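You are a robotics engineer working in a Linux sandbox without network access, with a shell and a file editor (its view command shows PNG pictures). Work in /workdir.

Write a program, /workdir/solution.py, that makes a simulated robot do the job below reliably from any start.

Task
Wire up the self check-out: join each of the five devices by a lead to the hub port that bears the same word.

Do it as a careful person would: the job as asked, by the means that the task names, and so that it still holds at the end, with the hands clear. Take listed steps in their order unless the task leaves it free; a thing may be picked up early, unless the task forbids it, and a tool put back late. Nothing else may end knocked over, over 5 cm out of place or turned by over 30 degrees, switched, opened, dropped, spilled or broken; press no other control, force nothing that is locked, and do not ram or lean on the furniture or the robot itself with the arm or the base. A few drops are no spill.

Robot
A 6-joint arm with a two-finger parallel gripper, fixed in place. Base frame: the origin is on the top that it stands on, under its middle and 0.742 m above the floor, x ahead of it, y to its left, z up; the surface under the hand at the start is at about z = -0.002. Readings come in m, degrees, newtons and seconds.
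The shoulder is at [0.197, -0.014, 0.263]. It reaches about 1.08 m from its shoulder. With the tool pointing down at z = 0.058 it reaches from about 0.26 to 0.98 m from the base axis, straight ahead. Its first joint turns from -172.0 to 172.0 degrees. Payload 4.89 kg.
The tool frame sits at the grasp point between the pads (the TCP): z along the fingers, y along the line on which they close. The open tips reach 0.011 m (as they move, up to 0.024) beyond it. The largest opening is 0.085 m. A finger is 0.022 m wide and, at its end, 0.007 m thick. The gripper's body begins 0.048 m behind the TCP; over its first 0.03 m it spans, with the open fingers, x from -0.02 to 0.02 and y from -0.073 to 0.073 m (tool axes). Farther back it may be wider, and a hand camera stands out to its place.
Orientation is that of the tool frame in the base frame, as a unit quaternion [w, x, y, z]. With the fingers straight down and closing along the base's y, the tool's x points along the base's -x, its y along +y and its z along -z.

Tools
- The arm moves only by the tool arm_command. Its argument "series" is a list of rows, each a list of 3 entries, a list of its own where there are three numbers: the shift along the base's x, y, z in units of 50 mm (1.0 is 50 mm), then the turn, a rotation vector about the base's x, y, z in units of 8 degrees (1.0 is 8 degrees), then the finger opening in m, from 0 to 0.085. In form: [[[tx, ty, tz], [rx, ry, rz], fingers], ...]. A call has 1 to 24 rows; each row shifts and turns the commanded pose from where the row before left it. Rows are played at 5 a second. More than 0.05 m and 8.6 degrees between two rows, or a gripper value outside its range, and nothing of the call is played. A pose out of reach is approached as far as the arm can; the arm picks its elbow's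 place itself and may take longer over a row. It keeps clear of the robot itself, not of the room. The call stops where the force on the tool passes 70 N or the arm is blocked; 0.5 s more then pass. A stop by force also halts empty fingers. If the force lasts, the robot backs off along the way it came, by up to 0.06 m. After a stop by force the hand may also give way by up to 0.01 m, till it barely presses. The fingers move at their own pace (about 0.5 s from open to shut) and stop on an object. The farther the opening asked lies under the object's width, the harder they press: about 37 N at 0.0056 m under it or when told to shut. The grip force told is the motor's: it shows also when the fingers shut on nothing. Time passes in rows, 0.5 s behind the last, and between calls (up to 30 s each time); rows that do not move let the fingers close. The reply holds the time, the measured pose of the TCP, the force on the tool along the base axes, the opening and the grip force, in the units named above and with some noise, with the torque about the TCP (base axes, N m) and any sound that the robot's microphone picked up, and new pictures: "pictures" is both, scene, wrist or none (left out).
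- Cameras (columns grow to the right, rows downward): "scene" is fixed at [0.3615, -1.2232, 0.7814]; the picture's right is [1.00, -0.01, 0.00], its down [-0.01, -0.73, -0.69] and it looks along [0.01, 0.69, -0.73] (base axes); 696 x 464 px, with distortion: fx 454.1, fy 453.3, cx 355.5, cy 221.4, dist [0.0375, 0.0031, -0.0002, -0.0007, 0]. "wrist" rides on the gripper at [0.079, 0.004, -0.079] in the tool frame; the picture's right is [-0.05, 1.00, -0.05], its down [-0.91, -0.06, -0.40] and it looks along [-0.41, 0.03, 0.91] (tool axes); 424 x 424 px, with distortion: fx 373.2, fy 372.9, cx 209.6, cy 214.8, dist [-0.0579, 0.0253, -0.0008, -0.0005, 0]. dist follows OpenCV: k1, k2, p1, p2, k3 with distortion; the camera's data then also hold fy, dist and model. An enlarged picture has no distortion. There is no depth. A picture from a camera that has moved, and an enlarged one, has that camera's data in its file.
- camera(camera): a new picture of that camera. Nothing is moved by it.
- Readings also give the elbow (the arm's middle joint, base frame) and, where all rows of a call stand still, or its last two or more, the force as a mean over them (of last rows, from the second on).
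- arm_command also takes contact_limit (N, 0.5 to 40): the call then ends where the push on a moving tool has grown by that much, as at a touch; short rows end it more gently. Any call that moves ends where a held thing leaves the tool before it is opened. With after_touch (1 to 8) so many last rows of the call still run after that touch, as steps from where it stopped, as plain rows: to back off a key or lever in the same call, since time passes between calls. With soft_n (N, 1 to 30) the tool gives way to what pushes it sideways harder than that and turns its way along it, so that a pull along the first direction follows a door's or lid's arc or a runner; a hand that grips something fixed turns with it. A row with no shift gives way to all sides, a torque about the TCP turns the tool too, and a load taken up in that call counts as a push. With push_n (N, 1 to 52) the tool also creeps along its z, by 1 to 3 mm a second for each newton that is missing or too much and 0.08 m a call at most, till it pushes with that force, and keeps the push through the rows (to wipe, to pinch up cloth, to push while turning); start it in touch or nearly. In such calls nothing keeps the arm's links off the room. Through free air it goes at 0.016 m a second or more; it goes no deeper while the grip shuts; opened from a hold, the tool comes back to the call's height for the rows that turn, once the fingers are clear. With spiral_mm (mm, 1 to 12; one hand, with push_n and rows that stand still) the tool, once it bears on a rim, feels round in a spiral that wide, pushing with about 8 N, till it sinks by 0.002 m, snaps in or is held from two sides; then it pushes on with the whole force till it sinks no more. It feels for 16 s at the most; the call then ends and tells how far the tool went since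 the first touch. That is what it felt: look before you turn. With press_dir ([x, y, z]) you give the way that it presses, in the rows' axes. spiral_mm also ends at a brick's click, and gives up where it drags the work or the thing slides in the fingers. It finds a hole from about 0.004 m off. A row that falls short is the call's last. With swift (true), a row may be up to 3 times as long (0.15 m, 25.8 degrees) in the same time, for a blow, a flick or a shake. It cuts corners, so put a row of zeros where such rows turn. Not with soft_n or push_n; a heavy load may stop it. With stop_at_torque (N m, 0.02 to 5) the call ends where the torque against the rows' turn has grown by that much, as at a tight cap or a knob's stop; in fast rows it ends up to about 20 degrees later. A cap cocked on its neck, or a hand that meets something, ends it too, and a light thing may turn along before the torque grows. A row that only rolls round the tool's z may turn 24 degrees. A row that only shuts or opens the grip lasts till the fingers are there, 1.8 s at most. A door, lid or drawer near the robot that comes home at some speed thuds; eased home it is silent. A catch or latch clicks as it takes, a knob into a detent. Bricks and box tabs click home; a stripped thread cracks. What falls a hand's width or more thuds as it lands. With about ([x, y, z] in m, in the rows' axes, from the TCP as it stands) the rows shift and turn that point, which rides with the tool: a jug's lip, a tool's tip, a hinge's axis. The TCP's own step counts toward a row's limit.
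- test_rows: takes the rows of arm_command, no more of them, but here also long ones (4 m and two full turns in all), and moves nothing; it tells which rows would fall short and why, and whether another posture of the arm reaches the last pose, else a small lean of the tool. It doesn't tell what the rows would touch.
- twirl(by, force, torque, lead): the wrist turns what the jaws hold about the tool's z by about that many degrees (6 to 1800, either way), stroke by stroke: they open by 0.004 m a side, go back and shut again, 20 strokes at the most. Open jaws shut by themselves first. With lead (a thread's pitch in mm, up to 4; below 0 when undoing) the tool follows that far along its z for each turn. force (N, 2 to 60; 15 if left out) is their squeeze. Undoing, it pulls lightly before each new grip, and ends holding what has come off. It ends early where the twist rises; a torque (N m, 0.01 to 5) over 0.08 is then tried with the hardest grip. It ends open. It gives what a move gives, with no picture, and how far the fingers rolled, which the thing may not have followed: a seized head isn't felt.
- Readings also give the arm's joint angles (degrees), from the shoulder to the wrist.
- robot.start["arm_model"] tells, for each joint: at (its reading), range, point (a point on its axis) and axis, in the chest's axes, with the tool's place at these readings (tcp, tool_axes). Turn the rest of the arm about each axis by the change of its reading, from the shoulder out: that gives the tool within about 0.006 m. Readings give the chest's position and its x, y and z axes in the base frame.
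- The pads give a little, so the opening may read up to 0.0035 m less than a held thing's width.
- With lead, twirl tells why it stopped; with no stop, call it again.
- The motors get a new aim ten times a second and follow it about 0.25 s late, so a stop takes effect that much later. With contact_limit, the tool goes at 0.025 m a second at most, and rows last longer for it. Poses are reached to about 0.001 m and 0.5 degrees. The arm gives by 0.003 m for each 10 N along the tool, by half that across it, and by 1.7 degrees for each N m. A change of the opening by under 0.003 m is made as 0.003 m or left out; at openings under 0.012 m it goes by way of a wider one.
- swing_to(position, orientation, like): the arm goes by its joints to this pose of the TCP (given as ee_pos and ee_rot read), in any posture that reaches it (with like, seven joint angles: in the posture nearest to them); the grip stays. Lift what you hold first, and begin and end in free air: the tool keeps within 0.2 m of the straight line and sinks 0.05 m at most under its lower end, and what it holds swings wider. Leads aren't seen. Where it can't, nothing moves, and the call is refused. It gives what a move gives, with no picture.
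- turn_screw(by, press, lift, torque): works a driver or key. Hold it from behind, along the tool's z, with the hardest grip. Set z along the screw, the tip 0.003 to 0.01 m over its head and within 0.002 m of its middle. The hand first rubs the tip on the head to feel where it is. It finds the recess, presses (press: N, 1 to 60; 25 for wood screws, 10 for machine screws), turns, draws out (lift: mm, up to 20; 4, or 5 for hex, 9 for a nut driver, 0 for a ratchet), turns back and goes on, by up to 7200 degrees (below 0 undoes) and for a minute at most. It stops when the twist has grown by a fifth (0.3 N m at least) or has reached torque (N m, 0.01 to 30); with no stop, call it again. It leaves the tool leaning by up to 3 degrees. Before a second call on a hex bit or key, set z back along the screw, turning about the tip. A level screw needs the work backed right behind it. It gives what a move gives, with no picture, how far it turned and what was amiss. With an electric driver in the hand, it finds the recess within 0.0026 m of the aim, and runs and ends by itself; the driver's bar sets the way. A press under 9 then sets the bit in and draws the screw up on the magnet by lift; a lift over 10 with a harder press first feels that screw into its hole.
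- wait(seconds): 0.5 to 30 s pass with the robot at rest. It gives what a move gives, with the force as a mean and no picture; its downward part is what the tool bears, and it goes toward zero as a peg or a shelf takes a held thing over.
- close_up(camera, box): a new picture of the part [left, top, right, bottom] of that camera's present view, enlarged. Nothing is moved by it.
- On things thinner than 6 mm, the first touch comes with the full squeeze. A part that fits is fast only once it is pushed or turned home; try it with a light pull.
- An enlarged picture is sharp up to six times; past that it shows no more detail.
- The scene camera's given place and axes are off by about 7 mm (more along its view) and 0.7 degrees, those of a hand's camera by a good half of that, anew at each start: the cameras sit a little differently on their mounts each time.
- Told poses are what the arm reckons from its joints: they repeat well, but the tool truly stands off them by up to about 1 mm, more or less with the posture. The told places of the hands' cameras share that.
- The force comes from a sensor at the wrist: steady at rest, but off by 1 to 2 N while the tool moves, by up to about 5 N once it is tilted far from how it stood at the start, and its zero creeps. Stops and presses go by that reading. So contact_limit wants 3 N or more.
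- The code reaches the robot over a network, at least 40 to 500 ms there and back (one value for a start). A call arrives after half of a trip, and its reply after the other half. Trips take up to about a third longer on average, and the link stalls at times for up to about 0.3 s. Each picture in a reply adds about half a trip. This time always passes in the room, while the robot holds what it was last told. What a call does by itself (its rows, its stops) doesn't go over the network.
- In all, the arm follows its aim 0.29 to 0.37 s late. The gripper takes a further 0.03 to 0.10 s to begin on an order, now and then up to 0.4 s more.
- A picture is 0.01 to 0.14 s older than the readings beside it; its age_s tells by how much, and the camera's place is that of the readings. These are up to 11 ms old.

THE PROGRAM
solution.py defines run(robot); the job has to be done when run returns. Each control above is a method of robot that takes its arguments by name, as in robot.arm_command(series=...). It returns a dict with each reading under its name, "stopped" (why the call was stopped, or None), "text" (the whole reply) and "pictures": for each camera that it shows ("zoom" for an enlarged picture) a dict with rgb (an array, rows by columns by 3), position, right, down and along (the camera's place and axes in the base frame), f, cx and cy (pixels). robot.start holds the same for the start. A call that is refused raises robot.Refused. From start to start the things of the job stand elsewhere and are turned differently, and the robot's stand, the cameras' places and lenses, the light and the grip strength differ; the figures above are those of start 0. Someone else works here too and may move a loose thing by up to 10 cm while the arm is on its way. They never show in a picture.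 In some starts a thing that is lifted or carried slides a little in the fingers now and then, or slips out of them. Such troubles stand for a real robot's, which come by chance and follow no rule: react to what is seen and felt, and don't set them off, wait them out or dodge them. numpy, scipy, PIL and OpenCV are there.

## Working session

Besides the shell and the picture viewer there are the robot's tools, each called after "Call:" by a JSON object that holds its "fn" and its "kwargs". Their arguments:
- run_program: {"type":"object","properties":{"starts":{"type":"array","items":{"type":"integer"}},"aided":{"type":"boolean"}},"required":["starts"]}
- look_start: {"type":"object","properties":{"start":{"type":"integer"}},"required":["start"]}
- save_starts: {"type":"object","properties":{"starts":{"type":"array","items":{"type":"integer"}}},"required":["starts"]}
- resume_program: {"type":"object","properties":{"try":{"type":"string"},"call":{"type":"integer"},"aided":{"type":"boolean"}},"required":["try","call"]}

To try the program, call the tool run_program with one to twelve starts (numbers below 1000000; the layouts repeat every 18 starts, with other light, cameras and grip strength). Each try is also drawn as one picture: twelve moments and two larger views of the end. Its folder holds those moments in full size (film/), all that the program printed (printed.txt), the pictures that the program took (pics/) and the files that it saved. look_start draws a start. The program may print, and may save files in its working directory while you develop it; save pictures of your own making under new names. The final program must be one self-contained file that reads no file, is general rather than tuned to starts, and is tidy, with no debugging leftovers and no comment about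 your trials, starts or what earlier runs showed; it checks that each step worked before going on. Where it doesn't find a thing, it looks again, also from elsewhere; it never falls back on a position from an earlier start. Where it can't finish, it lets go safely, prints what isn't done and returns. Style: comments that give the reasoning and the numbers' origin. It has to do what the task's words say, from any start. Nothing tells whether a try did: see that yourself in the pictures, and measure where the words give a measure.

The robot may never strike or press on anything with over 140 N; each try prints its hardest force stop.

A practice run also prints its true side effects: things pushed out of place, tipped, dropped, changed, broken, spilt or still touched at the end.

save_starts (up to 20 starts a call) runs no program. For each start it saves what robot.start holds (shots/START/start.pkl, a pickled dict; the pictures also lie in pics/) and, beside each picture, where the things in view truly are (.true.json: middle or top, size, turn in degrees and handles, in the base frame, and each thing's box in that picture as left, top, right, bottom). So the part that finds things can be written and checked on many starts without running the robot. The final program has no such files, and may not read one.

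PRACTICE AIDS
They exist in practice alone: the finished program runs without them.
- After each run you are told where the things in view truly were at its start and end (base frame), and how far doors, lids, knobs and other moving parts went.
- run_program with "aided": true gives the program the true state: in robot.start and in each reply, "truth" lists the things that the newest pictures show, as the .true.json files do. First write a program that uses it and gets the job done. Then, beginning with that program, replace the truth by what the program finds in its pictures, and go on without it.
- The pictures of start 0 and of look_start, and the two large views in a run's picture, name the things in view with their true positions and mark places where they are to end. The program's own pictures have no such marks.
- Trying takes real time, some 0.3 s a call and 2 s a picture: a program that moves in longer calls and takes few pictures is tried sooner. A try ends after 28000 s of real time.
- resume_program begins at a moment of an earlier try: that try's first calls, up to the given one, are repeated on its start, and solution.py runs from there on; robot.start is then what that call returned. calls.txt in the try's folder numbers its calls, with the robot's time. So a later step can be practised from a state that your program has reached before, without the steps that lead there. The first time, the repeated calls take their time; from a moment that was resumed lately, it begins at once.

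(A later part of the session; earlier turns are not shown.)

```bash
cd /workdir && cat src/g_grasp.py
```

```text
# ---------------------------------------------------------------- choosing a grip

HOVER = 0.052           # the hand comes down on a plug from so high, and lifts it as far: over the plugs in the ports
SKIM = 0.009            # a plug that lies under another is first drawn out at this height, over the cords on the table
MOST_TRIES = 6          # at one plug, before the others get their turn
CORD_OPENING = 0.016    # leaves 5 mm on each side of a cord
STAND_OFF = 0.012       # a carried plug's nose keeps so far from the housings


def side_grip(lead, lean, back=0, roll=0, skew=0):
    """The tool's frame in that of a lying plug. The hand leans back, rolls aside and is turned by so many degrees.

    The pads end 1 mm over the plug's underside and 4.5 mm behind its shoulder, which has to meet the housing,
    or so many mm farther back.
    """
    rot = turn(UP, skew) @ turn((1, 0, 0), roll) @ turn((0, 1, 0), -lean) @ DOWN
    low = PAD_HALF * abs(rot[2, 0]) + (lead.width / 2 + 0.009) * abs(rot[2, 1])
    tip = [-(4.5 + back) * MM - PAD_HALF * abs(rot[0, 0]), 0, 1 * MM - lead.height / 2 + low]
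    return Pose(tip - TIP * rot[:, 2], rot)


def corner_grip(lead, lean, back, side):
    """The same for a plug that stands out of a port, taken across two opposite edges.

    With a side of 1 or -1 the fingers close along its diagonal. That is best, for then their squeeze does not twist it.
    """
    rot = turn((1, 0, 0), side * np.degrees(np.arctan2(lead.height, lead.width))) @ turn((0, 1, 0), -lean) @ DOWN
    return Pose([-(18 + back) * MM, 0, 0] - 0.013 * rot[:, 2], rot)


def finger_points(opening):
    """Points all over the two fingers, in the tool frame. They are 7 mm thick at the tip, then 13 mm and more."""
    section = [(0, 24), (3.5, 24), (7, 24), (7, 21), (10, 18), (13, 18), (13, 12), (13, 5), (15, -3), (20, -10),
               (28, -18), (0, 18), (0, 12), (0, 5), (0, -3), (0, -10)]
    return np.array([(x, side * (opening / 2 + y * MM), z * MM)
                     for x in np.linspace(-PAD_HALF, PAD_HALF, 7) for side in (-1, 1) for y, z in section])


def distance_from_plug(points, lead, plug, cord=0):
    """How near some points come to a plug, with so much of its cord straight behind it."""
    local = plug.into(points)
    nose, tail = np.array(PORT_SIZES[lead.kind]) / 2, lead.body + lead.relief + cord
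    return np.min([box_distance(local, lead.middle - lead.half, lead.middle + lead.half),
                   box_distance(local, (0, *-nose), (lead.nose, *nose)),
                   box_distance(local, (-tail, 0, 0), (-lead.body, 0, 0)) - lead.radii.mean()])


def fits_port(kin, lead, port, grip):
    """Can the arm bring a plug in this grip into the port with this frame, with 2 mm to spare on each side?"""
    return kin.workable([port @ Pose([x, y, 0]) @ grip for x in (-lead.nose - STAND_OFF, 0) for y in (-2 * MM, 2 * MM)])


def carrying_way(row, lead, plug, goal, grip, sidestep=(0, 0)):
    """Tool poses that take a plug up, away from the housings, and across to over a goal."""
    def raised(frame, most_x):
        x, _, z = row.into(frame.p)
        return frame.shifted(row.R @ [min(0, most_x - x), 0, HOVER + lead.height / 2 - z])
    limit, frames = -lead.nose - STAND_OFF, [plug]
    if any(sidestep):
        frames += [plug.shifted(SKIM * UP), plug.shifted(row.R @ [*sidestep, SKIM])]
    frames += [raised(frames[-1], 0), raised(frames[-1], limit), raised(goal, limit)]
    return through([frame @ grip for frame in frames], step=0.02, degrees=5)


# Grips as (lean, back, roll, skew), the best first. A lean of 25 degrees keeps the hand well off the housings.
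SQUARE_GRIPS = sorted(itertools.product(range(0, 50, 5), (0, 3, 6, 10)), key=lambda g: abs(g[0] - 25) / 20 + g[1] / 8)
CORNER_GRIPS = sorted(itertools.product(range(0, 50, 5), (0, 3, 7), (-1, 1, -0.8, 0.8)),
                      key=lambda g: abs(g[0] - 20) / 20 + g[1] / 8 - 20 * abs(g[2]))
# Good enough to lay a plug down elsewhere. From 26 mm back the pads pinch the strain relief, which takes more skew.
ROUGH_GRIPS = sorted(((lean, back, roll, skew + flip) for lean, back, roll, skew, flip in itertools.product(
    range(-40, 45, 5), (-6, 0, 12, 26), (0, -8, 8, -15, 15), (0, -15, 15, -40, 40), (0, 180))
    if (roll == 0 if back == 26 else abs(skew) < 20)),
    key=lambda g: abs(g[0]) / 50 + abs(g[1]) / 20 + abs(g[2]) / 9 + abs((g[3] + 90) % 180 - 90) / 25 + (g[3] > 90))

SIDESTEPS = sorted(itertools.product((0, -0.03, -0.06, -0.09), (0, -0.012, 0.012, -0.03, 0.03)), key=np.linalg.norm)

Plan = namedtuple("Plan", "end posture grip opening sidestep resting_place")


class End:
    """One end of a lead: its port, where its plug was last seen lying, and how the arm can get it in.

    A port too near for the outward wrist is served with the inward one. Where the arm reaches a port only with
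    the hand rolled aside, the plug is first stood in the lead's port on the hub, to be taken anew from there.
    """

    def __init__(self, kin, lead, port, hub_port):
        self.lead, self.port, self.first_port = lead, port, port
        self.name = f"the {lead.name} lead at {'the hub' if port is hub_port else 'its device'}"
        self.plug, self.seated, self.regrip = None, False, None
        self.tries, self.looks, self.failed_grips = 0, 0, []
        for self.posture in (1, -1):
            self.grips = self.fitting_grips(kin.in_posture(self.posture))
            if self.grips:
                return
        self.posture, self.first_port = 1, hub_port
        for grip in (corner_grip(lead, *choice) for choice in CORNER_GRIPS):
            if fits_port(kin, lead, port, grip) and fits_port(kin, lead, hub_port, grip):
                self.regrip, self.grips = grip, self.fitting_grips(kin)
                return

    def fitting_grips(self, kin):
        grips = (side_grip(self.lead, *choice) for choice in SQUARE_GRIPS)
        return [grip for grip in grips if fits_port(kin, self.lead, self.first_port, grip)]

    def untried_first(self, grips):
        """The grips in their order, but those last that put the hand about where it was when a try failed."""
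        return sorted(grips, key=lambda grip: sum(np.linalg.norm(grip.out(-0.05 * UP) - failed.out(-0.05 * UP)) < 0.012
                                                  for failed in self.failed_grips))

    def would_cover(self, plug, reach=0.06):
        """Would this end, once in its port, hang over a lying plug? It is stiff for 0.06 m; then the cord sags."""
        x, y, _ = self.port.into(plug.out([(0, 0, 0), (-0.03, 0, 0)])).T
        return np.any((x > -reach) & (np.abs(y) < 0.03))


class Planner:
    """Chooses the end to go on with, and how to take its plug."""

    def __init__(self, kin, ends):
        self.kin, self.ends = kin, ends
        self.cord_maps = []

    def note_cords(self, view):
        """Mark the cords in a picture: they differ from the median around them twice as much as wood grain does."""
        rgb = cv2.GaussianBlur(view.rgb, (0, 0), 1)
        around = cv2.medianBlur(rgb.astype(np.uint8), 25).astype(np.float32)
        self.cord_maps.append((view, (np.linalg.norm(shades(rgb) - shades(around), axis=-1) > 0.25).astype(np.float32)))

    def cords_at(self, place):
        """What part of the table round a plug's place is taken by cords. One cord across it makes about 0.12."""
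        patch = grid(place, np.arange(-0.045, 0.02, 2 * MM), np.arange(-0.018, 0.019, 2 * MM))
        parts = [view.sample(patch, cords).mean() for view, cords in self.cord_maps if view.sees(patch).all()]
        return max(parts, default=0.06)

    def room_around(self, end, points):
        """How far points keep from the other plugs, be they lying or in their ports."""
        others = [other for other in self.ends if other is not end and (other.seated or other.plug)]
        return min((distance_from_plug(points, other.lead, other.plug or other.port) for other in others), default=1)

    def opening_for(self, kin, end, plug, grip):
        """An opening with which the hand can come down on a plug, if there is one.

        The narrowest leaves no room for a cord between finger and plug. After a failure a wider one has its turn.
        """
        way = [(plug @ grip).shifted(z * UP) for z in (0, 0.005, HOVER / 2, HOVER)]
        if kin.workable(way, end.lead.width):
            for more in (9, 6, 3.5, 13) if len(end.failed_grips) % 2 else (3.5, 6, 9, 13):
                opening = end.lead.width + more * MM
                fingers = np.vstack([pose.out(finger_points(opening)) for pose in way])
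                if (distance_from_plug(fingers, end.lead, plug) > 1.5 * MM and self.room_around(end, fingers) > 0
                        and kin.workable(way, opening)):
                    return opening
        return None

    def sidestep_for(self, end, plug, grip):
        """How far back and aside a taken plug has to go, to rise past the plugs in the ports and their stiff cords."""
        lead, row = end.lead, self.kin.row
        above = [other for other in self.ends if other.seated and np.linalg.norm(other.port.p - plug.p) < 0.14]
        held = grid(plug, np.linspace(-lead.body - lead.relief, lead.nose, 9), np.linspace(-1, 1, 3) * lead.width / 2)
        fingers = (plug @ grip).out(finger_points(lead.width))
        for step in SIDESTEPS:
            out = row.R @ [*step, SKIM]
            drawn = fingers + np.linspace(SKIM * UP, out, 12)[:, None]
            rising = [points.reshape(-1, 3) + np.linspace(out, out + (HOVER - SKIM) * UP, 9)[:, None]
                      for points in (held, fingers)]
            if all(distance_from_plug(points, other.lead, other.port, cord) > spare for other in above
                   for points, cord, spare in ((rising[0], 0.035, 2 * MM), (rising[1], 0, 0), (drawn, 0, 0))):
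                return step
        return -0.06, 0

    def straight_in(self, end, plug):
        """The plan that brings a plug from where it lies into its port, if there is one."""
        kin = self.kin.in_posture(end.posture)
        for grip in end.untried_first(end.grips):
            opening = self.opening_for(kin, end, plug, grip)
            if opening:
                step = self.sidestep_for(end, plug, grip)
                if kin.workable(carrying_way(kin.row, end.lead, plug, end.first_port, grip, step)):
                    return Plan(end, end.posture, grip, opening, step, None)
        return None

    def resting_places(self, end, springback):
        """Free places from which a plug can be brought straight in, bare and near ones first.

        Its cord stays lying from about 0.13 m behind it, and turns it back by some part once it is let go.
        """
        row, lead, plug = self.kin.row, end.lead, end.plug
        places = [row @ level_pose([x, row.into(plug.p)[1] + y, lead.height / 2], heading) for x, y, heading in
                  itertools.product((-0.04, -0.07, -0.1, -0.13), np.arange(-0.24, 0.25, 0.02), (0, -25, 25))]

        def swing(place):
            return springback * np.radians(heading_of(-place.into(plug.out([-0.13, 0, 0]))))
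        places.sort(key=lambda place: np.linalg.norm(place.p - plug.p) + np.linalg.norm(place.p - end.port.p) / 2
                    + abs(swing(place)) / 20 + self.cords_at(place))
        for place in places:
            if (np.linalg.norm(place.p - plug.p) > 0.02
                    and self.room_around(end, place.out(np.outer(np.linspace(-0.05, 0.01, 7), (1, 0, 0)))) > 0.028
                    and not any(other.would_cover(place) for other in self.ends if other is not end)
                    and all(self.straight_in(end, moved_plug(lead, place, [-0.004, y, 0, 0, 0, swing(place) + twist]))
                            for y, twist in itertools.product((-0.008, 0.008), (-0.15, 0.15)))):
                yield place

    def laying_aside(self, end):
        """The plan that lays an awkward plug down at a better place, if there is one."""
        grips = end.untried_first(side_grip(end.lead, *choice) for choice in ROUGH_GRIPS)
        for springback in (0.7, 0):
            places = list(itertools.islice(self.resting_places(end, springback), 25))
            for posture, grip in itertools.product((1, -1), grips) if places else ():
                kin = self.kin.in_posture(posture)
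                opening = self.opening_for(kin, end, end.plug, grip)
                if opening:
                    step = self.sidestep_for(end, end.plug, grip)
                    for place in places:
                        way = carrying_way(kin.row, end.lead, end.plug, place, grip, step)
                        if kin.workable(way + [place @ grip], opening):
                            return Plan(end, posture, grip, opening, step, place)
        return None

    def cord_pull(self, end, cord):
        """A posture and tool poses that pinch a cord and draw it the way it lies, till the plug is past the pinch.

        If the arm can, it then draws on away from the housings, till the plug trails 0.06 m from them.
        """
        row = self.kin.row
        for onward, near, lean, skew, posture in itertools.product((True, False), range(2, len(cord) - 3),
                                                                   (0, 20, -20), (0, 180), (1, -1)):
            rot = turn(UP, skew) @ turn((0, 1, 0), -lean) @ DOWN
            pinch = cord[near] @ Pose((PAD_HALF * abs(rot[2, 0]) - end.lead.radii[1]) * UP - TIP * rot[:, 2], rot)
            way = [pinch] + [pinch.shifted(frame.p - cord[near].p + SKIM * UP) for frame in cord[near:2 * near + 5]]
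            too_near = row.into(way[-1].p)[0] + np.linalg.norm(cord[near].p - end.plug.p) + 0.06
            if onward and too_near > 0:
                way += straight(way[-1], way[-1].shifted(-too_near * row.R[:, 0]), 0.01)
            fingers = np.vstack([pose.out(finger_points(CORD_OPENING)) for pose in way])
            if (self.room_around(end, fingers) > 0
                    and self.kin.in_posture(posture).workable([pinch.shifted(HOVER * UP)] + way[1:], CORD_OPENING)):
                return posture, way
        return None

    def at_hand(self, patient):
        """The ends whose turn it may be. Those that go by way of the hub need that port and its neighbours empty."""
        needed = [end.first_port.p for end in self.ends if end.regrip and not end.seated and patient]
        return [end for end in self.ends if end.plug and end.grips and end.tries < MOST_TRIES
                and not any(np.linalg.norm(end.port.p - port) < 0.06 for port in needed)
                and not any(other.seated and other.port is end.first_port for other in self.ends)]

    def choose(self, patient, favourite=None):
        """The next plan: the one of least cost, where a failed try costs 1.

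        No plug goes in over one that still lies there, nor its cord, if that can be helped. Ends that go by way of
        the hub come first, then plugs near the robot's plate, which a tug on their cord could turn out of reach.
        """
        lying, options = self.at_hand(patient), []
        for end in lying:
            plan = self.straight_in(end, end.plug)
            urgency = (end is favourite) / 2 + 8 * bool(end.regrip) + 4 * (box_distance(end.plug.p, *PLATE) < 0.12)
            cost = len(end.failed_grips) - urgency
            others = [other for other in lying if other is not end]
            beneath, under_cord, by_cord = ([other for other in others if end.would_cover(other.plug, reach)]
                                            for reach in (0.06, 0.11, 0.17))
            if plan:
                crowded = self.room_around(end, (end.plug @ plan.grip).out(finger_points(plan.opening))) < 4 * MM
                hindrance = 20 * bool(beneath) + 2.5 * bool(under_cord) + 1.5 * bool(by_cord)
                options.append((cost + (crowded or any(plan.sidestep)) + hindrance, plan))
                options += [(cost + 5 + other.tries, other) for other in beneath]
            else:
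                options.append((cost + 3, end))
        for _, option in sorted(options, key=lambda pair: pair[0]):
            plan = option if isinstance(option, Plan) else self.laying_aside(option)
            if plan:
                return plan
        return None
```

```bash
cd /workdir && cat src/i_main.py
```

```text
# ---------------------------------------------------------------- the job

# Looks for a lost plug, round the table before its port: (ahead, aside, distance, elevation, bearing).
SEARCH = [(ahead, aside, *station) for ahead, *station in (
    (-0.11, 0.33, 85, 0), (-0.07, 0.25, 50, 0), (-0.24, 0.3, 65, 180), (-0.12, 0.26, 50, 90), (-0.12, 0.26, 50, -90))
    for aside in (0, -0.15, 0.15)]


def attempt(action, *arguments):
    """A part of the job that fails is reported, and the rest goes on."""
    try:
        return action(*arguments)
    except Trouble as trouble:
        print(trouble)
        return None


class Wiring:
    """Keeps track of the ten plugs and works till all are in their ports."""

    def __init__(self, arm, pairs):
        self.arm, self.row = arm, arm.kin.row
        arm.kin.housings = housings(pairs, self.row)
        scale = np.ptp(self.row.into([on_hub.p for on_hub, _ in pairs])[:, 1]) / 0.192      # all sizes vary together
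        pairs = sorted(pairs, key=lambda pair: np.linalg.norm(pair[0].p - pair[1].p))
        self.leads, self.ends = [Lead(name, scale) for name in LEADS], []
        for lead in self.leads:         # of two leads of a kind, the shorter gets the nearer device
            pair = next((pair for pair in pairs if pair[0].kind == lead.kind), None)
            if pair is None:
                raise Trouble(f"no ports fit the {lead.name} lead")
            pairs.remove(pair)
            frames = [Pose(port.p, self.row.R) for port in pair]
            self.ends += [End(arm.kin, lead, frame, frames[0]) for frame in frames]
        self.planner = Planner(arm.kin, self.ends)
        self.last_handled = None

    def confirmed(self, lead, guess, known):
        """Check a guess in an enlarged picture. Gives the plug's frame, or None.

        Cords and wood fit the outline by 0.45 at most. A known plug that has not moved may be half hidden and fit less.
        """
        spot = guess.out(lead.middle)
        view = self.arm.close_up(spot, 0.088)
        seated = [end.port.out(lead.middle) - view.pose.p for end in self.ends if end.lead is lead and end.seated]
        fits = [fit_lying(view, lead, start) for start in [guess] + plug_guesses(view, lead, spot, 0.016, self.row, 2)]
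        for plug, quality in sorted(fits, key=lambda fit: -merit(view, lead, *fit)):
            sight = unit(plug.out(lead.middle) - view.pose.p)
            unmoved = any(np.linalg.norm(other.p - plug.p) < 2.5 * MM for other in known)
            if (quality > (0.33 if unmoved else 0.47) and lead.shows_at(plug, view)
                    and view.sees(plug.out([[(0, 0, 0), (-lead.body - lead.relief / 2, 0, 0)]])).all()
                    and all(np.linalg.norm(np.cross(other, sight)) > 0.015 for other in seated)):
                return plug
        return None

    def plugs_in(self, view, lead, spot, radius):
        """The lying plugs of a lead that a picture shows. New ones, and any at the spot, are checked enlarged."""
        ends, found = [end for end in self.ends if end.lead is lead and not end.seated], []
        known = [end.plug for end in ends if end.plug]
        fits = [fit_lying(view, lead, guess) for guess in plug_guesses(view, lead, spot, radius, self.row, 6)]
        guesses = [plug for plug, quality in sorted(fits, key=lambda fit: -fit[1]) if quality > 0.57]
        for plug in guesses + [plug for plug in known if np.linalg.norm(plug.p - spot) < 0.03]:
            if len(found) == len(ends) or lead.apart(plug, found) < 0.012:
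                continue
            if lead.apart(plug, known) > 2 * MM or np.linalg.norm(plug.p - spot) < 0.03:
                plug = self.confirmed(lead, plug, known)
            if plug and lead.apart(plug, found) > 0.012:
                found.append(plug)
        return found

    def look_at(self, spot, distance, elevation=85, bearing=0):
        """Look at a part of the table and bring what is known of the lying plugs up to date. Gives the picture."""
        self.arm.set_posture(1)
        if not self.arm.aim_camera(spot, stations(self.row, distance, elevation, bearing)):
            return None
        view = self.arm.picture()
        self.planner.note_cords(view)
        for lead in self.leads:
            ends = [end for end in self.ends if end.lead is lead and not end.seated]
            if not ends:
                continue
            plugs = self.plugs_in(view, lead, spot, 0.6 * distance)
            plugs += [end.plug for end in ends
                      if end.plug and np.linalg.norm(end.plug.p - spot) > 0.03 and lead.apart(end.plug, plugs) > 0.02]
            plugs = plugs[:len(ends)]
            for end in ends:
                end.plug = None
            apart = [[np.sum((end.port.p - plug.p) ** 2) for plug in plugs] for end in ends]
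            for a, b in zip(*optimize.linear_sum_assignment(apart)):        # this way no lead crosses itself
                ends[a].plug = plugs[b]
        return view

    def draw_out(self, end):
        """Draw a plug that could not be taken where it lies some way by its cord."""
        for bearing in (0, 180):
            view = end.plug and self.look_at(end.plug.out([-0.12, 0, 0]), 0.33, 75, bearing)
            pull = view and end.plug and self.planner.cord_pull(end, cord_behind(view, end.lead, end.plug))
            if pull:
                posture, way = pull
                spot, end.plug = end.plug.p + way[-1].p - way[1].p, None
                self.arm.set_posture(posture)
                Handling(self.arm, end.lead).pull_cord(way)
                self.look_at(spot, 0.33)
                return

    def gap_at(self, end):
        """How far the shoulder of the plug in a port stands off the housing, seen from above; None if no plug shows."""
        self.arm.set_posture(1)
        spot = end.port.out(end.lead.middle)
        for elevation, bearing in ((88, 0), (65, 60), (65, -60)):
            if self.arm.aim_camera(spot, stations(self.row, 0.25, elevation, bearing)):
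                view = self.arm.close_up(spot, 0.085)
                plug, quality = search_plug(view, end.lead, end.port @ Pose([-0.004, 0, 0]), (4, 0.9, 0.1, 0, 0.1, 2))
                if quality > 0.5 and end.lead.shows_at(plug, view):
                    return -end.port.into(plug.p)[0]
        return None

    def inspect(self, end):
        """Look at a port. Unless it is just as it should be, feel for its plug and press that home."""
        gap = self.gap_at(end)
        as_expected = gap is not None and gap < 2 * MM if end.seated else gap is None
        if end.grips and not as_expected:
            hand, pose = Handling(self.arm, end.lead), end.port @ Pose([-0.01, 0, 0]) @ (end.regrip or end.grips[0])
            self.arm.set_posture(end.posture)
            self.arm.go_to(drawn_off(self.arm.kin, pose), end.lead.width + 0.01)
            self.arm.line(pose, 0.01)
            end.seated = bool(attempt(hand.press_home, end.port))
            hand.release()
        if end.seated:
            end.plug = None

    def search(self):
        """Look for the plugs whose places are not known. One that was handled may have been left standing in a port."""
        for end in self.ends:
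            while not (end.seated or end.plug) and end.looks < len(SEARCH):
                ahead, aside, *station = SEARCH[end.looks]
                end.looks += 1
                self.look_at(self.row.out([ahead, self.row.into(end.port.p)[1] + aside, 0]), *station)
                if end.looks == 1 and end.failed_grips and not end.plug:
                    for other in self.ends:
                        if other.lead is end.lead and not other.seated:
                            self.inspect(other)

    def carry_out(self, plan):
        end = plan.end
        hand = Handling(self.arm, end.lead, len(end.failed_grips))
        end.tries, end.looks, self.last_handled = end.tries + 1, 0, end
        self.planner.cord_maps.clear()
        eye = (self.arm.pose @ self.arm.mount).p
        try:
            self.arm.set_posture(plan.posture)
            hand.take(end.plug, plan.grip, plan.opening, eye)
            hand.carry(plan.resting_place or end.first_port, plan.sidestep)
            if plan.resting_place:
                hand.lay_down(plan.resting_place)
                end.plug = plan.resting_place
                return
            if end.regrip:
                hand.take_anew(end.first_port, end.regrip)
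                hand.carry(end.port)
            end.plug, end.seated = None, hand.insert(end.port, 3 * MM) or hand.press_home(end.port)
            hand.release()
        except Trouble as trouble:
            print(f"{end.name}: {trouble}")
            end.plug = hand.give_up() or end.plug
        if not end.seated:
            end.failed_grips.append(plan.grip)

    def step(self, patient):
        """Get on with one plug. Gives False when there is nothing that can be done."""
        self.search()
        plan = self.planner.choose(patient, self.last_handled)
        if not plan:
            return False
        if plan.resting_place:
            self.look_at(plan.resting_place.out(plan.end.lead.middle), 0.33)
        if plan.end.plug:
            spot = plan.end.plug.out(plan.end.lead.middle)
            self.look_at(spot, 0.24)            # cords drag plugs about, so the plan is made anew from a fresh look
            plan = self.planner.choose(patient, plan.end)
            if plan and np.linalg.norm(plan.end.plug.p - spot) < 0.03:
                self.carry_out(plan)
        return True

    def work_round(self, patient):
        """Plug in what can be plugged in, then look at every port."""
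        for end in self.ends:
            end.tries = end.looks = 0
        for end in self.planner.at_hand(patient):       # left over from the last round
            attempt(self.draw_out, end)
        for _ in range(4 * len(self.ends)):
            if attempt(self.step, patient) is False:
                break
        for end in sorted(self.ends, key=lambda end: self.row.into(end.port.p)[1]):
            attempt(self.inspect, end)

    def finish(self):
        """Work in rounds till all is done. The last round leaves no port free for another end."""
        for patient in (True, True, True, False):
            self.work_round(patient)
            if all(end.seated for end in self.ends):
                return


def survey(arm):
    """Find the hub, the ports and their words. Should that fail, it is begun again from where the arm then is."""
    for attempts_left in (2, 1, 0):
        try:
            find_hub(arm)
            calibrate(arm)
            return Wiring(arm, pair_ports(survey_ports(arm), arm.kin.row))
        except Trouble as trouble:
            if not attempts_left:
                raise
            print(f"{trouble}; looking again")


def run(robot):
    arm = Arm(robot)
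    try:
        wiring = survey(arm)
    except Trouble as trouble:
        print(f"Not done: {trouble}. No lead has been touched.")
        return
    wiring.finish()
    attempt(arm.aim_camera, wiring.row.out([-0.05, 0, 0]), stations(wiring.row, 0.4, 70))   # ends high up and open
    left = [end.name for end in wiring.ends if not end.seated]
    print("Not done: " + ", ".join(left) + "." if left else "All five leads are plugged in at both ends.")
```

```bash
cd /workdir && cat src/h_handle.py && cat src/c_hub.py && cat v/w1.py && cat v/ed.py && cat v/s14.py
```

```text
# ---------------------------------------------------------------- handling a plug

PUSH_STEP = 1.5 * MM    # adds about 5 N where the plug does not move
MOST_PUSH = 48          # N: the stiffest push fits take 45
STIFFNESS = 5000        # N/m: the arm gives by 2 mm for 10 N, about
EMPTY = 1 * MM          # shut fingers read less than this; on a 5.3 mm cord, with the pads' give, at least 1.8 mm
# Tries at a port: mm sideways and upward, degrees of roll, and the rise in N that tells a stuck nose. A port
# draws the nose in from about 1.3 mm aside and 2 mm above or below. A cord's twist can leave a plug rolled in the pads.
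PECKS = ((0, 0, 0, 7), (0, 0, 0, 10), (0, 1.8, 0, 7), (0, -1.8, 0, 7), (0, 0, 6, 10), (0, 0, -6, 10),
         (1.7, 0, 0, 7), (-1.7, 0, 0, 7), (0, 0, 0, 18))
# Held across its edges, a plug may have rolled much farther, mostly toward lying flat between the pads.
CORNER_PECKS = PECKS[:2] + ((0, 0, 9, 10), (0, 0, 18, 10), (0, 0, -9, 10)) + PECKS[2:]


def drawn_off(kin, pose):
    """Where the open fingers go from a plug: up, and back along their length if the arm can."""
    away = pose.shifted(0.015 * UP - 0.025 * pose.R[:, 2])
    return away if kin.workable([away]) else pose.shifted(0.04 * UP)


class Handling:
    """The moves with one plug. While it is held, grip is the tool's frame in the plug's."""

    def __init__(self, arm, lead, failures=0):
        self.arm, self.lead = arm, lead
        self.grip = self.first_grip = self.taken_at = None
        # A well-held plug's edges show by 0.5 or more. After failures less will do, in case the light is to blame.
        self.least_edge = 0.45 / (1 + failures // 2)
        # A nose that misses stops at its own length, and a port's catch begins 4 mm from home. Half way it is inside.
        self.inside = -(lead.nose + 4 * MM) / 2

    @property
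    def plug(self):
        return self.arm.pose @ self.grip.inverse()

    @property
    def holds(self):
        return self.grip is not None and self.arm.width > EMPTY

    @property
    def by_edges(self):
        return abs(self.grip.R[2, 1]) > 0.3

    def view_of(self, plug):
        return self.arm.close_up(plug.out(self.lead.middle), 0.085)

    def move(self, poses):
        """Move with the plug, but not against a pull of its cord."""
        for _ in range(3):
            stopped = self.arm.play(poses, contact_limit=7)["stopped"]
            if not self.holds:
                raise Trouble("the plug slipped out of the fingers")
            if not stopped:
                return
            wrist = self.arm.pose.out(-0.2 * UP)        # tells how far the move has come, even where it only turns
            poses = poses[np.argmin([np.linalg.norm(pose.out(-0.2 * UP) - wrist) for pose in poses]):]
        raise Trouble("something holds the plug back")

    def look_again(self, plug, eye):
        """Find a lying plug from just over it, since it may have been moved while the arm was on its way.

        From behind, the camera tells well where the plug lies sideways, but not lengthwise. One that rests on
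        a cord is higher than it was taken to be, on the line of sight from the eye that saw it last.
        """
        view, sight = self.view_of(plug), eye - plug.out(self.lead.middle)
        fits = [fit_plug([view], self.lead, plug.shifted(sight * z / sight[2]), (0.15, 1.5, 0, 0, 0, 1), 2 * MM)
                for z in (0, *np.arange(6, 25, 3) * MM)]         # a cord is nearly 6 mm thick
        best = max(fits, key=lambda fit: fit[1])
        if best[1] > max(0.45, fits[0][1] + 0.25):
            return best[0]
        if fits[0][1] > 0.35 or self.lead.shows_at(plug, view):
            return fits[0][0]
        raise Trouble("the plug is not where it was")

    def take(self, plug, grip, opening, eye):
        arm, lead = self.arm, self.lead
        arm.go_to((plug @ grip).shifted(HOVER * UP), opening)
        arm.play(through([arm.pose] + [(plug @ grip).shifted(0.028 * UP)] * 2, step=0.015))
        plug = self.look_again(plug, eye)
        arm.settle_at((plug @ grip).shifted(0.014 * UP))
        if arm.line(plug @ grip, 0.003, contact_limit=4)["stopped"]:
            arm.shift(0.5 * MM * UP)
        if arm.pose.p[2] - (plug @ grip).p[2] > 5 * MM:
            raise Trouble("a finger came down on something")
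        arm.grip(0)
        if arm.width > lead.width + 2 * MM + lead.height * abs(grip.R[2, 1]):       # a cord beside it is caught too
            arm.grip(arm.width + 4 * MM)
            arm.settle_at((plug @ grip).shifted(4 * MM * UP))
            arm.grip(0)
        if arm.width < EMPTY:
            raise Trouble("the fingers shut on nothing")
        self.grip = self.first_grip = plug.inverse() @ arm.pose
        self.taken_at = plug

    def carry(self, goal, sidestep=(0, 0)):
        self.move(carrying_way(self.arm.kin.row, self.lead, self.plug, goal, self.grip, sidestep))

    def look_in_hand(self, tolerance):
        """See how the plug sits now. It can slide and pitch in the pads; less than the tolerance is taken for noise."""
        view, tip = self.view_of(self.plug), [self.lead.nose, 0, 0]
        plug, _ = fit_plug([view], self.lead, self.plug, (1.5, 0.5, 1, 0.1, 3, 0.5), 2 * MM)
        edges = edge_profiles(view, self.lead, plug, 0.4 * MM)[1].max(1)
        if edges.sum() <= self.least_edge * len(edges):
            raise Trouble("the plug sits askew in the fingers")
        _, aside, up = self.plug.into(plug.out(tip))
        self.grip = (plug if abs(up) > tolerance else self.plug @ Pose([0, aside, 0])).inverse() @ self.arm.pose

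    def push(self, port, as_far_as, zero, firmness=np.inf):
        """Push in steps, giving way sideways, till the plug is so far in, or home, or stuck. Gives the last force."""
        arm, trail, snaps, past_snap = self.arm, [], self.arm.snaps, 0
        force = np.zeros(3)
        while past_snap < 2 and len(trail) < 40:
            sideways = np.sign(force[1:]) * np.maximum(np.abs(force[1:]) - 1, 0) / STIFFNESS
            arm.shift(port.R @ [PUSH_STEP, *np.clip(sideways, -0.6 * MM, 0.6 * MM)])
            depth, force = port.into(self.plug.p)[0], (arm.force - zero) @ port.R
            past_snap += arm.snaps > snaps
            trail.append((depth, -force[0]))
            # A plug that goes in moves on as the push grows. One that stands on the housing does not.
            stuck = any(depth - earlier < 0.5 * MM and -force[0] - push > firmness for earlier, push in trail)
            if depth > as_far_as or -force[0] > MOST_PUSH or stuck and depth < self.inside:
                break
        return force

    def ease(self, port, zero):
        """Take the load off the hand, so that it does not spring when the fingers open."""
        for _ in range(5):
            force = (self.arm.force - zero) @ port.R
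            if np.linalg.norm(force) < 2.5:
                return
            self.arm.shift(port.R @ force / STIFFNESS * 0.9)

    def insert(self, port, as_far_as):
        """Lower the carried plug before a port and push it in. Gives whether it was heard to snap home.

        Without that snap a plug may just have slid in the fingers. One that is deep in its port resists a light pull.
        """
        arm, nose, width, slant = self.arm, self.lead.nose, self.arm.width, self.grip.R[2, 1]
        self.move([port @ Pose([-nose - 0.006, 0, 0]) @ self.grip] * 2)
        for count, (y, z, roll, firmness) in enumerate(CORNER_PECKS if self.by_edges else PECKS):
            self.look_in_hand(0 if count == 1 else 2 * MM)
            before = port @ Pose([-nose - 2 * MM, y * MM, z * MM], turn((1, 0, 0), roll if slant < 0 else -roll))
            if roll and not arm.kin.workable([before @ self.grip]):
                continue
            arm.settle_at(before @ self.grip)
            zero, snaps = arm.resting_force(), arm.snaps
            self.push(port, as_far_as, zero, firmness)
            entered = port.into(self.plug.p)[0] > self.inside
            self.ease(port, zero)
            if arm.snaps > snaps or entered and as_far_as < 0:
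                return arm.snaps > snaps
            backed_off = arm.pose.shifted(-0.005 * port.R[:, 0])
            if entered and arm.line(backed_off, 0.001, contact_limit=4)["stopped"]:
                self.ease(port, zero)
                return False
            self.move([backed_off])
            if arm.width < width - 2.5 * MM:
                raise Trouble("the plug has rolled over in the fingers")
        raise Trouble("the plug does not go into its port")

    def press_home(self, port):
        """Push on a plug's back, with the fingers round its relief: a stiff port wants more than the pads' friction.

        Gives whether it was heard or felt to be home.
        """
        arm, lead = self.arm, self.lead
        rot = port.R.T @ arm.pose.R
        arm.grip(lead.width + 0.01)
        self.grip = Pose([-lead.body, 0, 0] - rot @ (-PAD_HALF, 0, TIP), rot)
        arm.settle_at(port @ Pose([2 * MM - lead.nose, 0, 0]) @ self.grip)
        arm.grip(2 * lead.radii[0] - 1 * MM)
        zero, snaps = arm.resting_force(), arm.snaps
        push = -self.push(port, 3 * MM, zero)[0]
        home = arm.snaps > snaps or push > 30 and port.into(self.plug.p)[0] > -2 * MM
        self.ease(port, zero)
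        return home

    def release(self):
        self.arm.grip(self.lead.width + 0.01)
        self.grip = None
        self.arm.line(drawn_off(self.arm.kin, self.arm.pose), 0.015)

    def lay_down(self, place):
        self.arm.line(place @ self.grip, 0.005, contact_limit=5)
        self.release()

    def take_anew(self, port, grip):
        """Stand the plug half way in a port, which holds it, and draw it out again in another grip."""
        arm = self.arm
        self.insert(port, -0.45 * self.lead.nose)
        plug = port @ Pose([port.into(self.plug.p)[0], 0, 0])
        arm.grip(0.028)
        self.grip = None
        arm.line(plug @ grip)
        arm.settle_at(plug @ grip)
        arm.grip(0)
        self.grip = grip
        arm.line(port @ Pose([-self.lead.nose - STAND_OFF, 0, 0]) @ grip, 0.003)

    def pull_cord(self, way):
        arm = self.arm
        arm.go_to(way[0].shifted(HOVER * UP), CORD_OPENING)
        arm.line(way[0].shifted(0.014 * UP), 0.015)
        if arm.line(way[0], 0.003, contact_limit=4)["stopped"]:
            arm.shift(0.5 * MM * UP)
        arm.grip(0)
        arm.play(way[1:], contact_limit=7)
        self.release()

    def bring_back(self):
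        """Carry a plug that was held across its edges to where it lay. If it has rolled flat, the hand is righted."""
        if self.arm.width < self.lead.width + 1 * MM:
            self.grip = self.first_grip
        self.arm.play(carrying_way(self.arm.kin.row, self.lead, self.plug, self.taken_at, self.grip), contact_limit=7)

    def give_up(self):
        """After a mishap: set down what the fingers may hold, and get them clear. Gives where a taken plug may lie.

        It is let go within easy reach, and 45 mm from the housings, or its cord may prop it up against them. One that
        is held by its broad faces is tilted past its diagonal first, so that it falls on one of them.
        """
        arm, lead, row = self.arm, self.lead, self.arm.kin.row
        if self.holds:
            arm.shift(min(0, -0.045 - row.into(self.plug.p)[0]) * row.R[:, 0], 0.005, contact_limit=20)
            if self.by_edges:
                self.bring_back()
            if lead.height - 1 * MM < arm.width < lead.width - 2 * MM:
                tilted = (self.plug @ Pose(rot=turn((1, 0, 0), roll)) @ self.grip for roll in (45, -45))
                arm.line(next((pose for pose in tilted if arm.kin.workable([pose])), arm.pose), contact_limit=7)
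            arm.shift((lead.height / 2 - row.into(self.plug.p)[2]) * UP, 0.005, contact_limit=5)
        plug = self.grip and self.plug
        self.release()
        return plug and level_pose([*plug.p[:2], row.p[2] + lead.height / 2], heading_of(plug.R[:, 0]))


# ---------------------------------------------------------------- finding the hub

HUB_DEPTH, HUB_LENGTH, HUB_HEIGHT = 0.10, 0.26, 0.07


def box_mean(image, heading, x_range, y_range, cell):
    """For each cell of a map, its mean over a turned rectangle placed at that cell."""
    half = int(np.hypot(np.abs(x_range).max(), np.abs(y_range).max()) / cell) + 1
    x, y = np.mgrid[-half:half + 1, -half:half + 1] * cell
    c, s = np.cos(np.radians(heading)), np.sin(np.radians(heading))
    weight = 1.0
    for along, (low, high) in ((c * x + s * y, x_range), (c * y - s * x, y_range)):
        weight = weight * np.clip(np.minimum(along - low, high - along) / cell + 0.5, 0, 1)
    return cv2.filter2D(image, -1, (weight / weight.sum()).astype(np.float32))


def hub_guesses(view, around, radius, cell, headings):
    """Likely frames of the hub's front foot (x into the hub), the best first.

    The hub is a dark box within the arm's reach, with light table before it and a light name along its top's front.
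    """
    span = np.arange(-radius, radius, cell)
    floor = grid(Pose(around), span, span)
    reach = np.linalg.norm(floor, axis=-1)
    workspace = view.shows(floor) & (reach > 0.3) & (reach < 1.0)
    if not workspace.any():
        return []
    light = view.rgb.max(-1)
    wood = np.percentile(view.sample(floor, light)[workspace], 60)
    stroke = np.ones((int(0.02 / cell) | 1,) * 2)       # wider than any letter's stroke, so an opening wipes them out
    layers = [cv2.morphologyEx(view.sample(floor + z * UP, light), cv2.MORPH_OPEN, stroke)
              for z in np.linspace(0.005, HUB_HEIGHT - 0.005, 3)]
    dark = np.clip(1.8 - 2 * np.max(layers, 0) / wood, 0, 1) * view.shows(floor)
    top = view.sample(floor + HUB_HEIGHT * UP, cv2.GaussianBlur(view.rgb.min(-1), (0, 0), 1))
    ground = cv2.morphologyEx(top, cv2.MORPH_OPEN, stroke)
    letters = np.clip(3 * (top - ground) / wood, 0, 1) * (ground < 0.7 * wood)
    half = HUB_LENGTH / 2
    scores = []
    for heading in headings:
        body = box_mean(dark, heading, (0, HUB_DEPTH), (-half, half), cell)
        before = box_mean(dark, heading, (-0.05, 0), (-half, half), cell)
        name = box_mean(letters, heading, (0.008, 0.032), (-0.8 * half, 0.8 * half), cell)
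        blank = box_mean(letters, heading, (0.04, HUB_DEPTH), (-half, half), cell)
        faces_robot = floor @ turn(UP, heading)[:, 0] > 0
        scores.append(np.clip(body - before, 0, 1) * (name - blank) * workspace * faces_robot)
    best, which = np.max(scores, 0), np.argmax(scores, 0)
    guesses = []
    for _ in range(3):
        at = np.unravel_index(best.argmax(), best.shape)
        if best[at] < 0.05:
            break
        guesses.append(level_pose(floor[at], headings[which[at]]))
        best[np.linalg.norm(floor - floor[at], axis=-1) < 0.15] = 0
    return guesses


def confirm_hub(arm, guess):
    """Look at a supposed hub from high over it, and follow what is seen till two looks agree. Gives whether they did.

    The hand's room is reckoned from this frame: 2 degrees make the 20 mm that it has to spare at the row's ends.
    """
    arm.kin.row = guess
    for look, bearing in enumerate((0, 30, -30, 0)):
        row = arm.kin.row
        if not arm.aim_camera(row.out([0, 0, 0.03]), stations(row, 0.42, 70, bearing)):
            break
        found = hub_guesses(arm.picture(), row.p, 0.25, 0.003, heading_of(row.R[:, 0]) + np.arange(-60, 61))
        if not found:
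            break
        hub = arm.kin.row = found[0]
        if look and np.linalg.norm(hub.p - row.p) < 0.03 and angle_between(hub.R[:, 0], row.R[:, 0]) < 3.5:
            arm.kin.row = level_pose((hub.p + row.p) / 2, heading_of(hub.R[:, 0] + row.R[:, 0]))
            return True
    return False


def find_hub(arm):
    """Find the hub in the scene camera's picture, else in the hand camera's, and confirm it from above.

    Both the hand and the scene camera point roughly at the work, so it is sought round the place midway.
    """
    camera = arm.scene_picture().pose
    around = (arm.pose.p + camera.out([0, 0, -camera.p[2] / camera.R[2, 2]])) * [0.5, 0.5, 0]
    for aside in (0, 30, -30):
        if aside:       # the arm may be what hides it, and swings aside drawn in to 0.4 m, as the room is not known yet
            arm.play(arm.kin.joint_way(arm.joints, arm.kin.drawn_in(arm.kin.swing_toward(around) + aside, -90)))
        for view in (arm.scene_picture, arm.picture):
            if any(confirm_hub(arm, guess) for guess in hub_guesses(view(), around, 0.6, 0.005, np.arange(0, 360, 4))):
                return
    raise Trouble("the hub is not to be seen")
exec(open('/workdir/v/hv.py').read())
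import json
from multiprocessing import Pool
def one(i):
    L,arm,ports,sc,T=world(i); kin=arm.kin; row=kin.row; rng=np.random.default_rng(i); out=[]
    if i==3:
        for po in (1,-1): k=kin.in_posture(po); j=k.drawn_in(-60,-90); p,R=k.forward([j]); print(po,p,np.hypot(*p[0,:2]),R[0,:,2],k.check([Pose(p[0],R[0])],OPEN))
    lead=Lead('yellow',sc); looks=[]; H={1:[],-1:[]}
    def fake(goal,opening): arm.pose=goal; arm.joints=kin.check([goal],0)[0][0]; looks.append(goal)
    arm.go_to=fake; side=-np.sign(row.into(np.zeros(3))[1])*-1
    for _ in range(25):
        arm.aim_camera(row.out([rng.uniform(-.25,0),side*rng.uniform(0.1,.55),0]),stations(row,*[(0.24,85,0),(0.33,85,0),(0.25,50,0),(.3,65,180),(.26,50,90)][rng.integers(5)]))
    for po in (1,-1):
        k=kin.in_posture(po)
        while len(H[po])<25:
            P=(row@level_pose([rng.uniform(-.2,-.02),side*rng.uniform(-.1,.5),0.006],rng.uniform(-70,70))@side_grip(lead,rng.uniform(-20,45),0,0,180*(rng.random()<.2)))
            if k.workable([P,P.shifted(HOVER*UP)]): H[po].append(k.clear_of(P.shifted(HOVER*UP),.025))
    sw=kin.swing_toward(row.out([-.1,0,0])); home=Pose(*(x[0] for x in kin.forward([[sw,20,105,150,90,-90]])))
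    for name,po,pairs in (('look-hover',1,[(a,b,.02) for a in looks for b in H[1][:12]]),('hover-look',1,[(b,a,OPEN) for a in looks[:8] for b in H[1]]),('look-home',1,[(a,home,OPEN) for a in looks]),('home-in',-1,[(home,b,.02) for b in H[-1]]),('in-home',-1,[(b,home,.027) for b in H[-1]])):
        kin.posture=po; bad=0; t=time.time()
        for a,b,o in pairs:
            arm.pose=a
            try: arm.way_to(b,o)
            except OutOfReach: bad+=1
        out.append('%s %d/%d (%.0fs)'%(name,bad,len(pairs),time.time()-t))
    return i,out
with Pool(2) as p:
    for o in p.map(one,(3,9,6,13,12,15)): print(*o)
def sub(f,a,b):
    s=open(f).read(); assert s.count(a)==1,(f,a,s.count(a)); open(f,'w').write(s.replace(a,b))
def cut(f,a,b,new):
    s=open(f).read(); i=s.index(a); j=s.index(b,i) if b else len(s); open(f,'w').write(s[:i]+new+s[j:])
A,B,C,Dd,E,F,G,H,M=['/workdir/src/'+n+'.py' for n in 'a_head b_arm c_hub d_cal e_ports f_plugs g_grasp h_handle i_main'.split()]
exec(open('v/lib.py').read())
from multiprocessing import Pool
PORT={'grey':(1,2),'black':(0,3),'yellow':(4,9),'blue':(5,8),'red':(6,7)}
def gname(lead,G):
    for c in SQUARE_GRIPS+ROUGH_GRIPS:
        g=side_grip(lead,*c)
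        if np.allclose(g.p,G.p) and np.allclose(g.R,G.R): return c
def one(i):
    L,arm,ports,sc,T=world(i); row=arm.kin.row; kin=arm.kin; ends=[]; t0=time.time()
    for n in LEADS:
        lead=Lead(n,sc); P=sorted([tpl(arm,t,lead) for t in T if t['name'].startswith(n)],key=lambda P:-row.into(P.p)[1])
        hub=[ports[k][1] for k in PORT[n] if 2<=k<=6][0]
        for p,k in zip(P,PORT[n]):
            e=End(kin,lead,ports[k][1],hub); e.plug=p; e.k=k; ends.append(e)
    pl=Planner(kin,ends); out='%d: '%i; worst=0
    while True:
        t=time.time(); plan=pl.choose(True); worst=max(worst,time.time()-t)
        if not plan: break
        e=plan.end; c=gname(e.lead,plan.grip); more=round((plan.opening-e.lead.width)*1000)
        out+='%d'%e.k+('i' if plan.posture<0 else '')+('' if c==(25,0) else str(c).replace(' ',''))+('' if more<5 else 'o%d'%more)
        if any(plan.sidestep): out+='S'
        if plan.resting_place: e.plug=plan.resting_place; e.tries+=0.5; out+='->%s%d '%((e.port.into(e.plug.p)[:2]*1000).round(),heading_of(row.R.T@e.plug.R[:,0]))
        else: e.plug=None; e.seated=True; out+='F ' if e.regrip else ' '
    return out+' LEFT %s t %.1f/%.1f'%([e.k for e in ends if not e.seated],worst,time.time()-t0)
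with Pool(2) as p:
    for o in p.map(one,range(18)): print(o)
```

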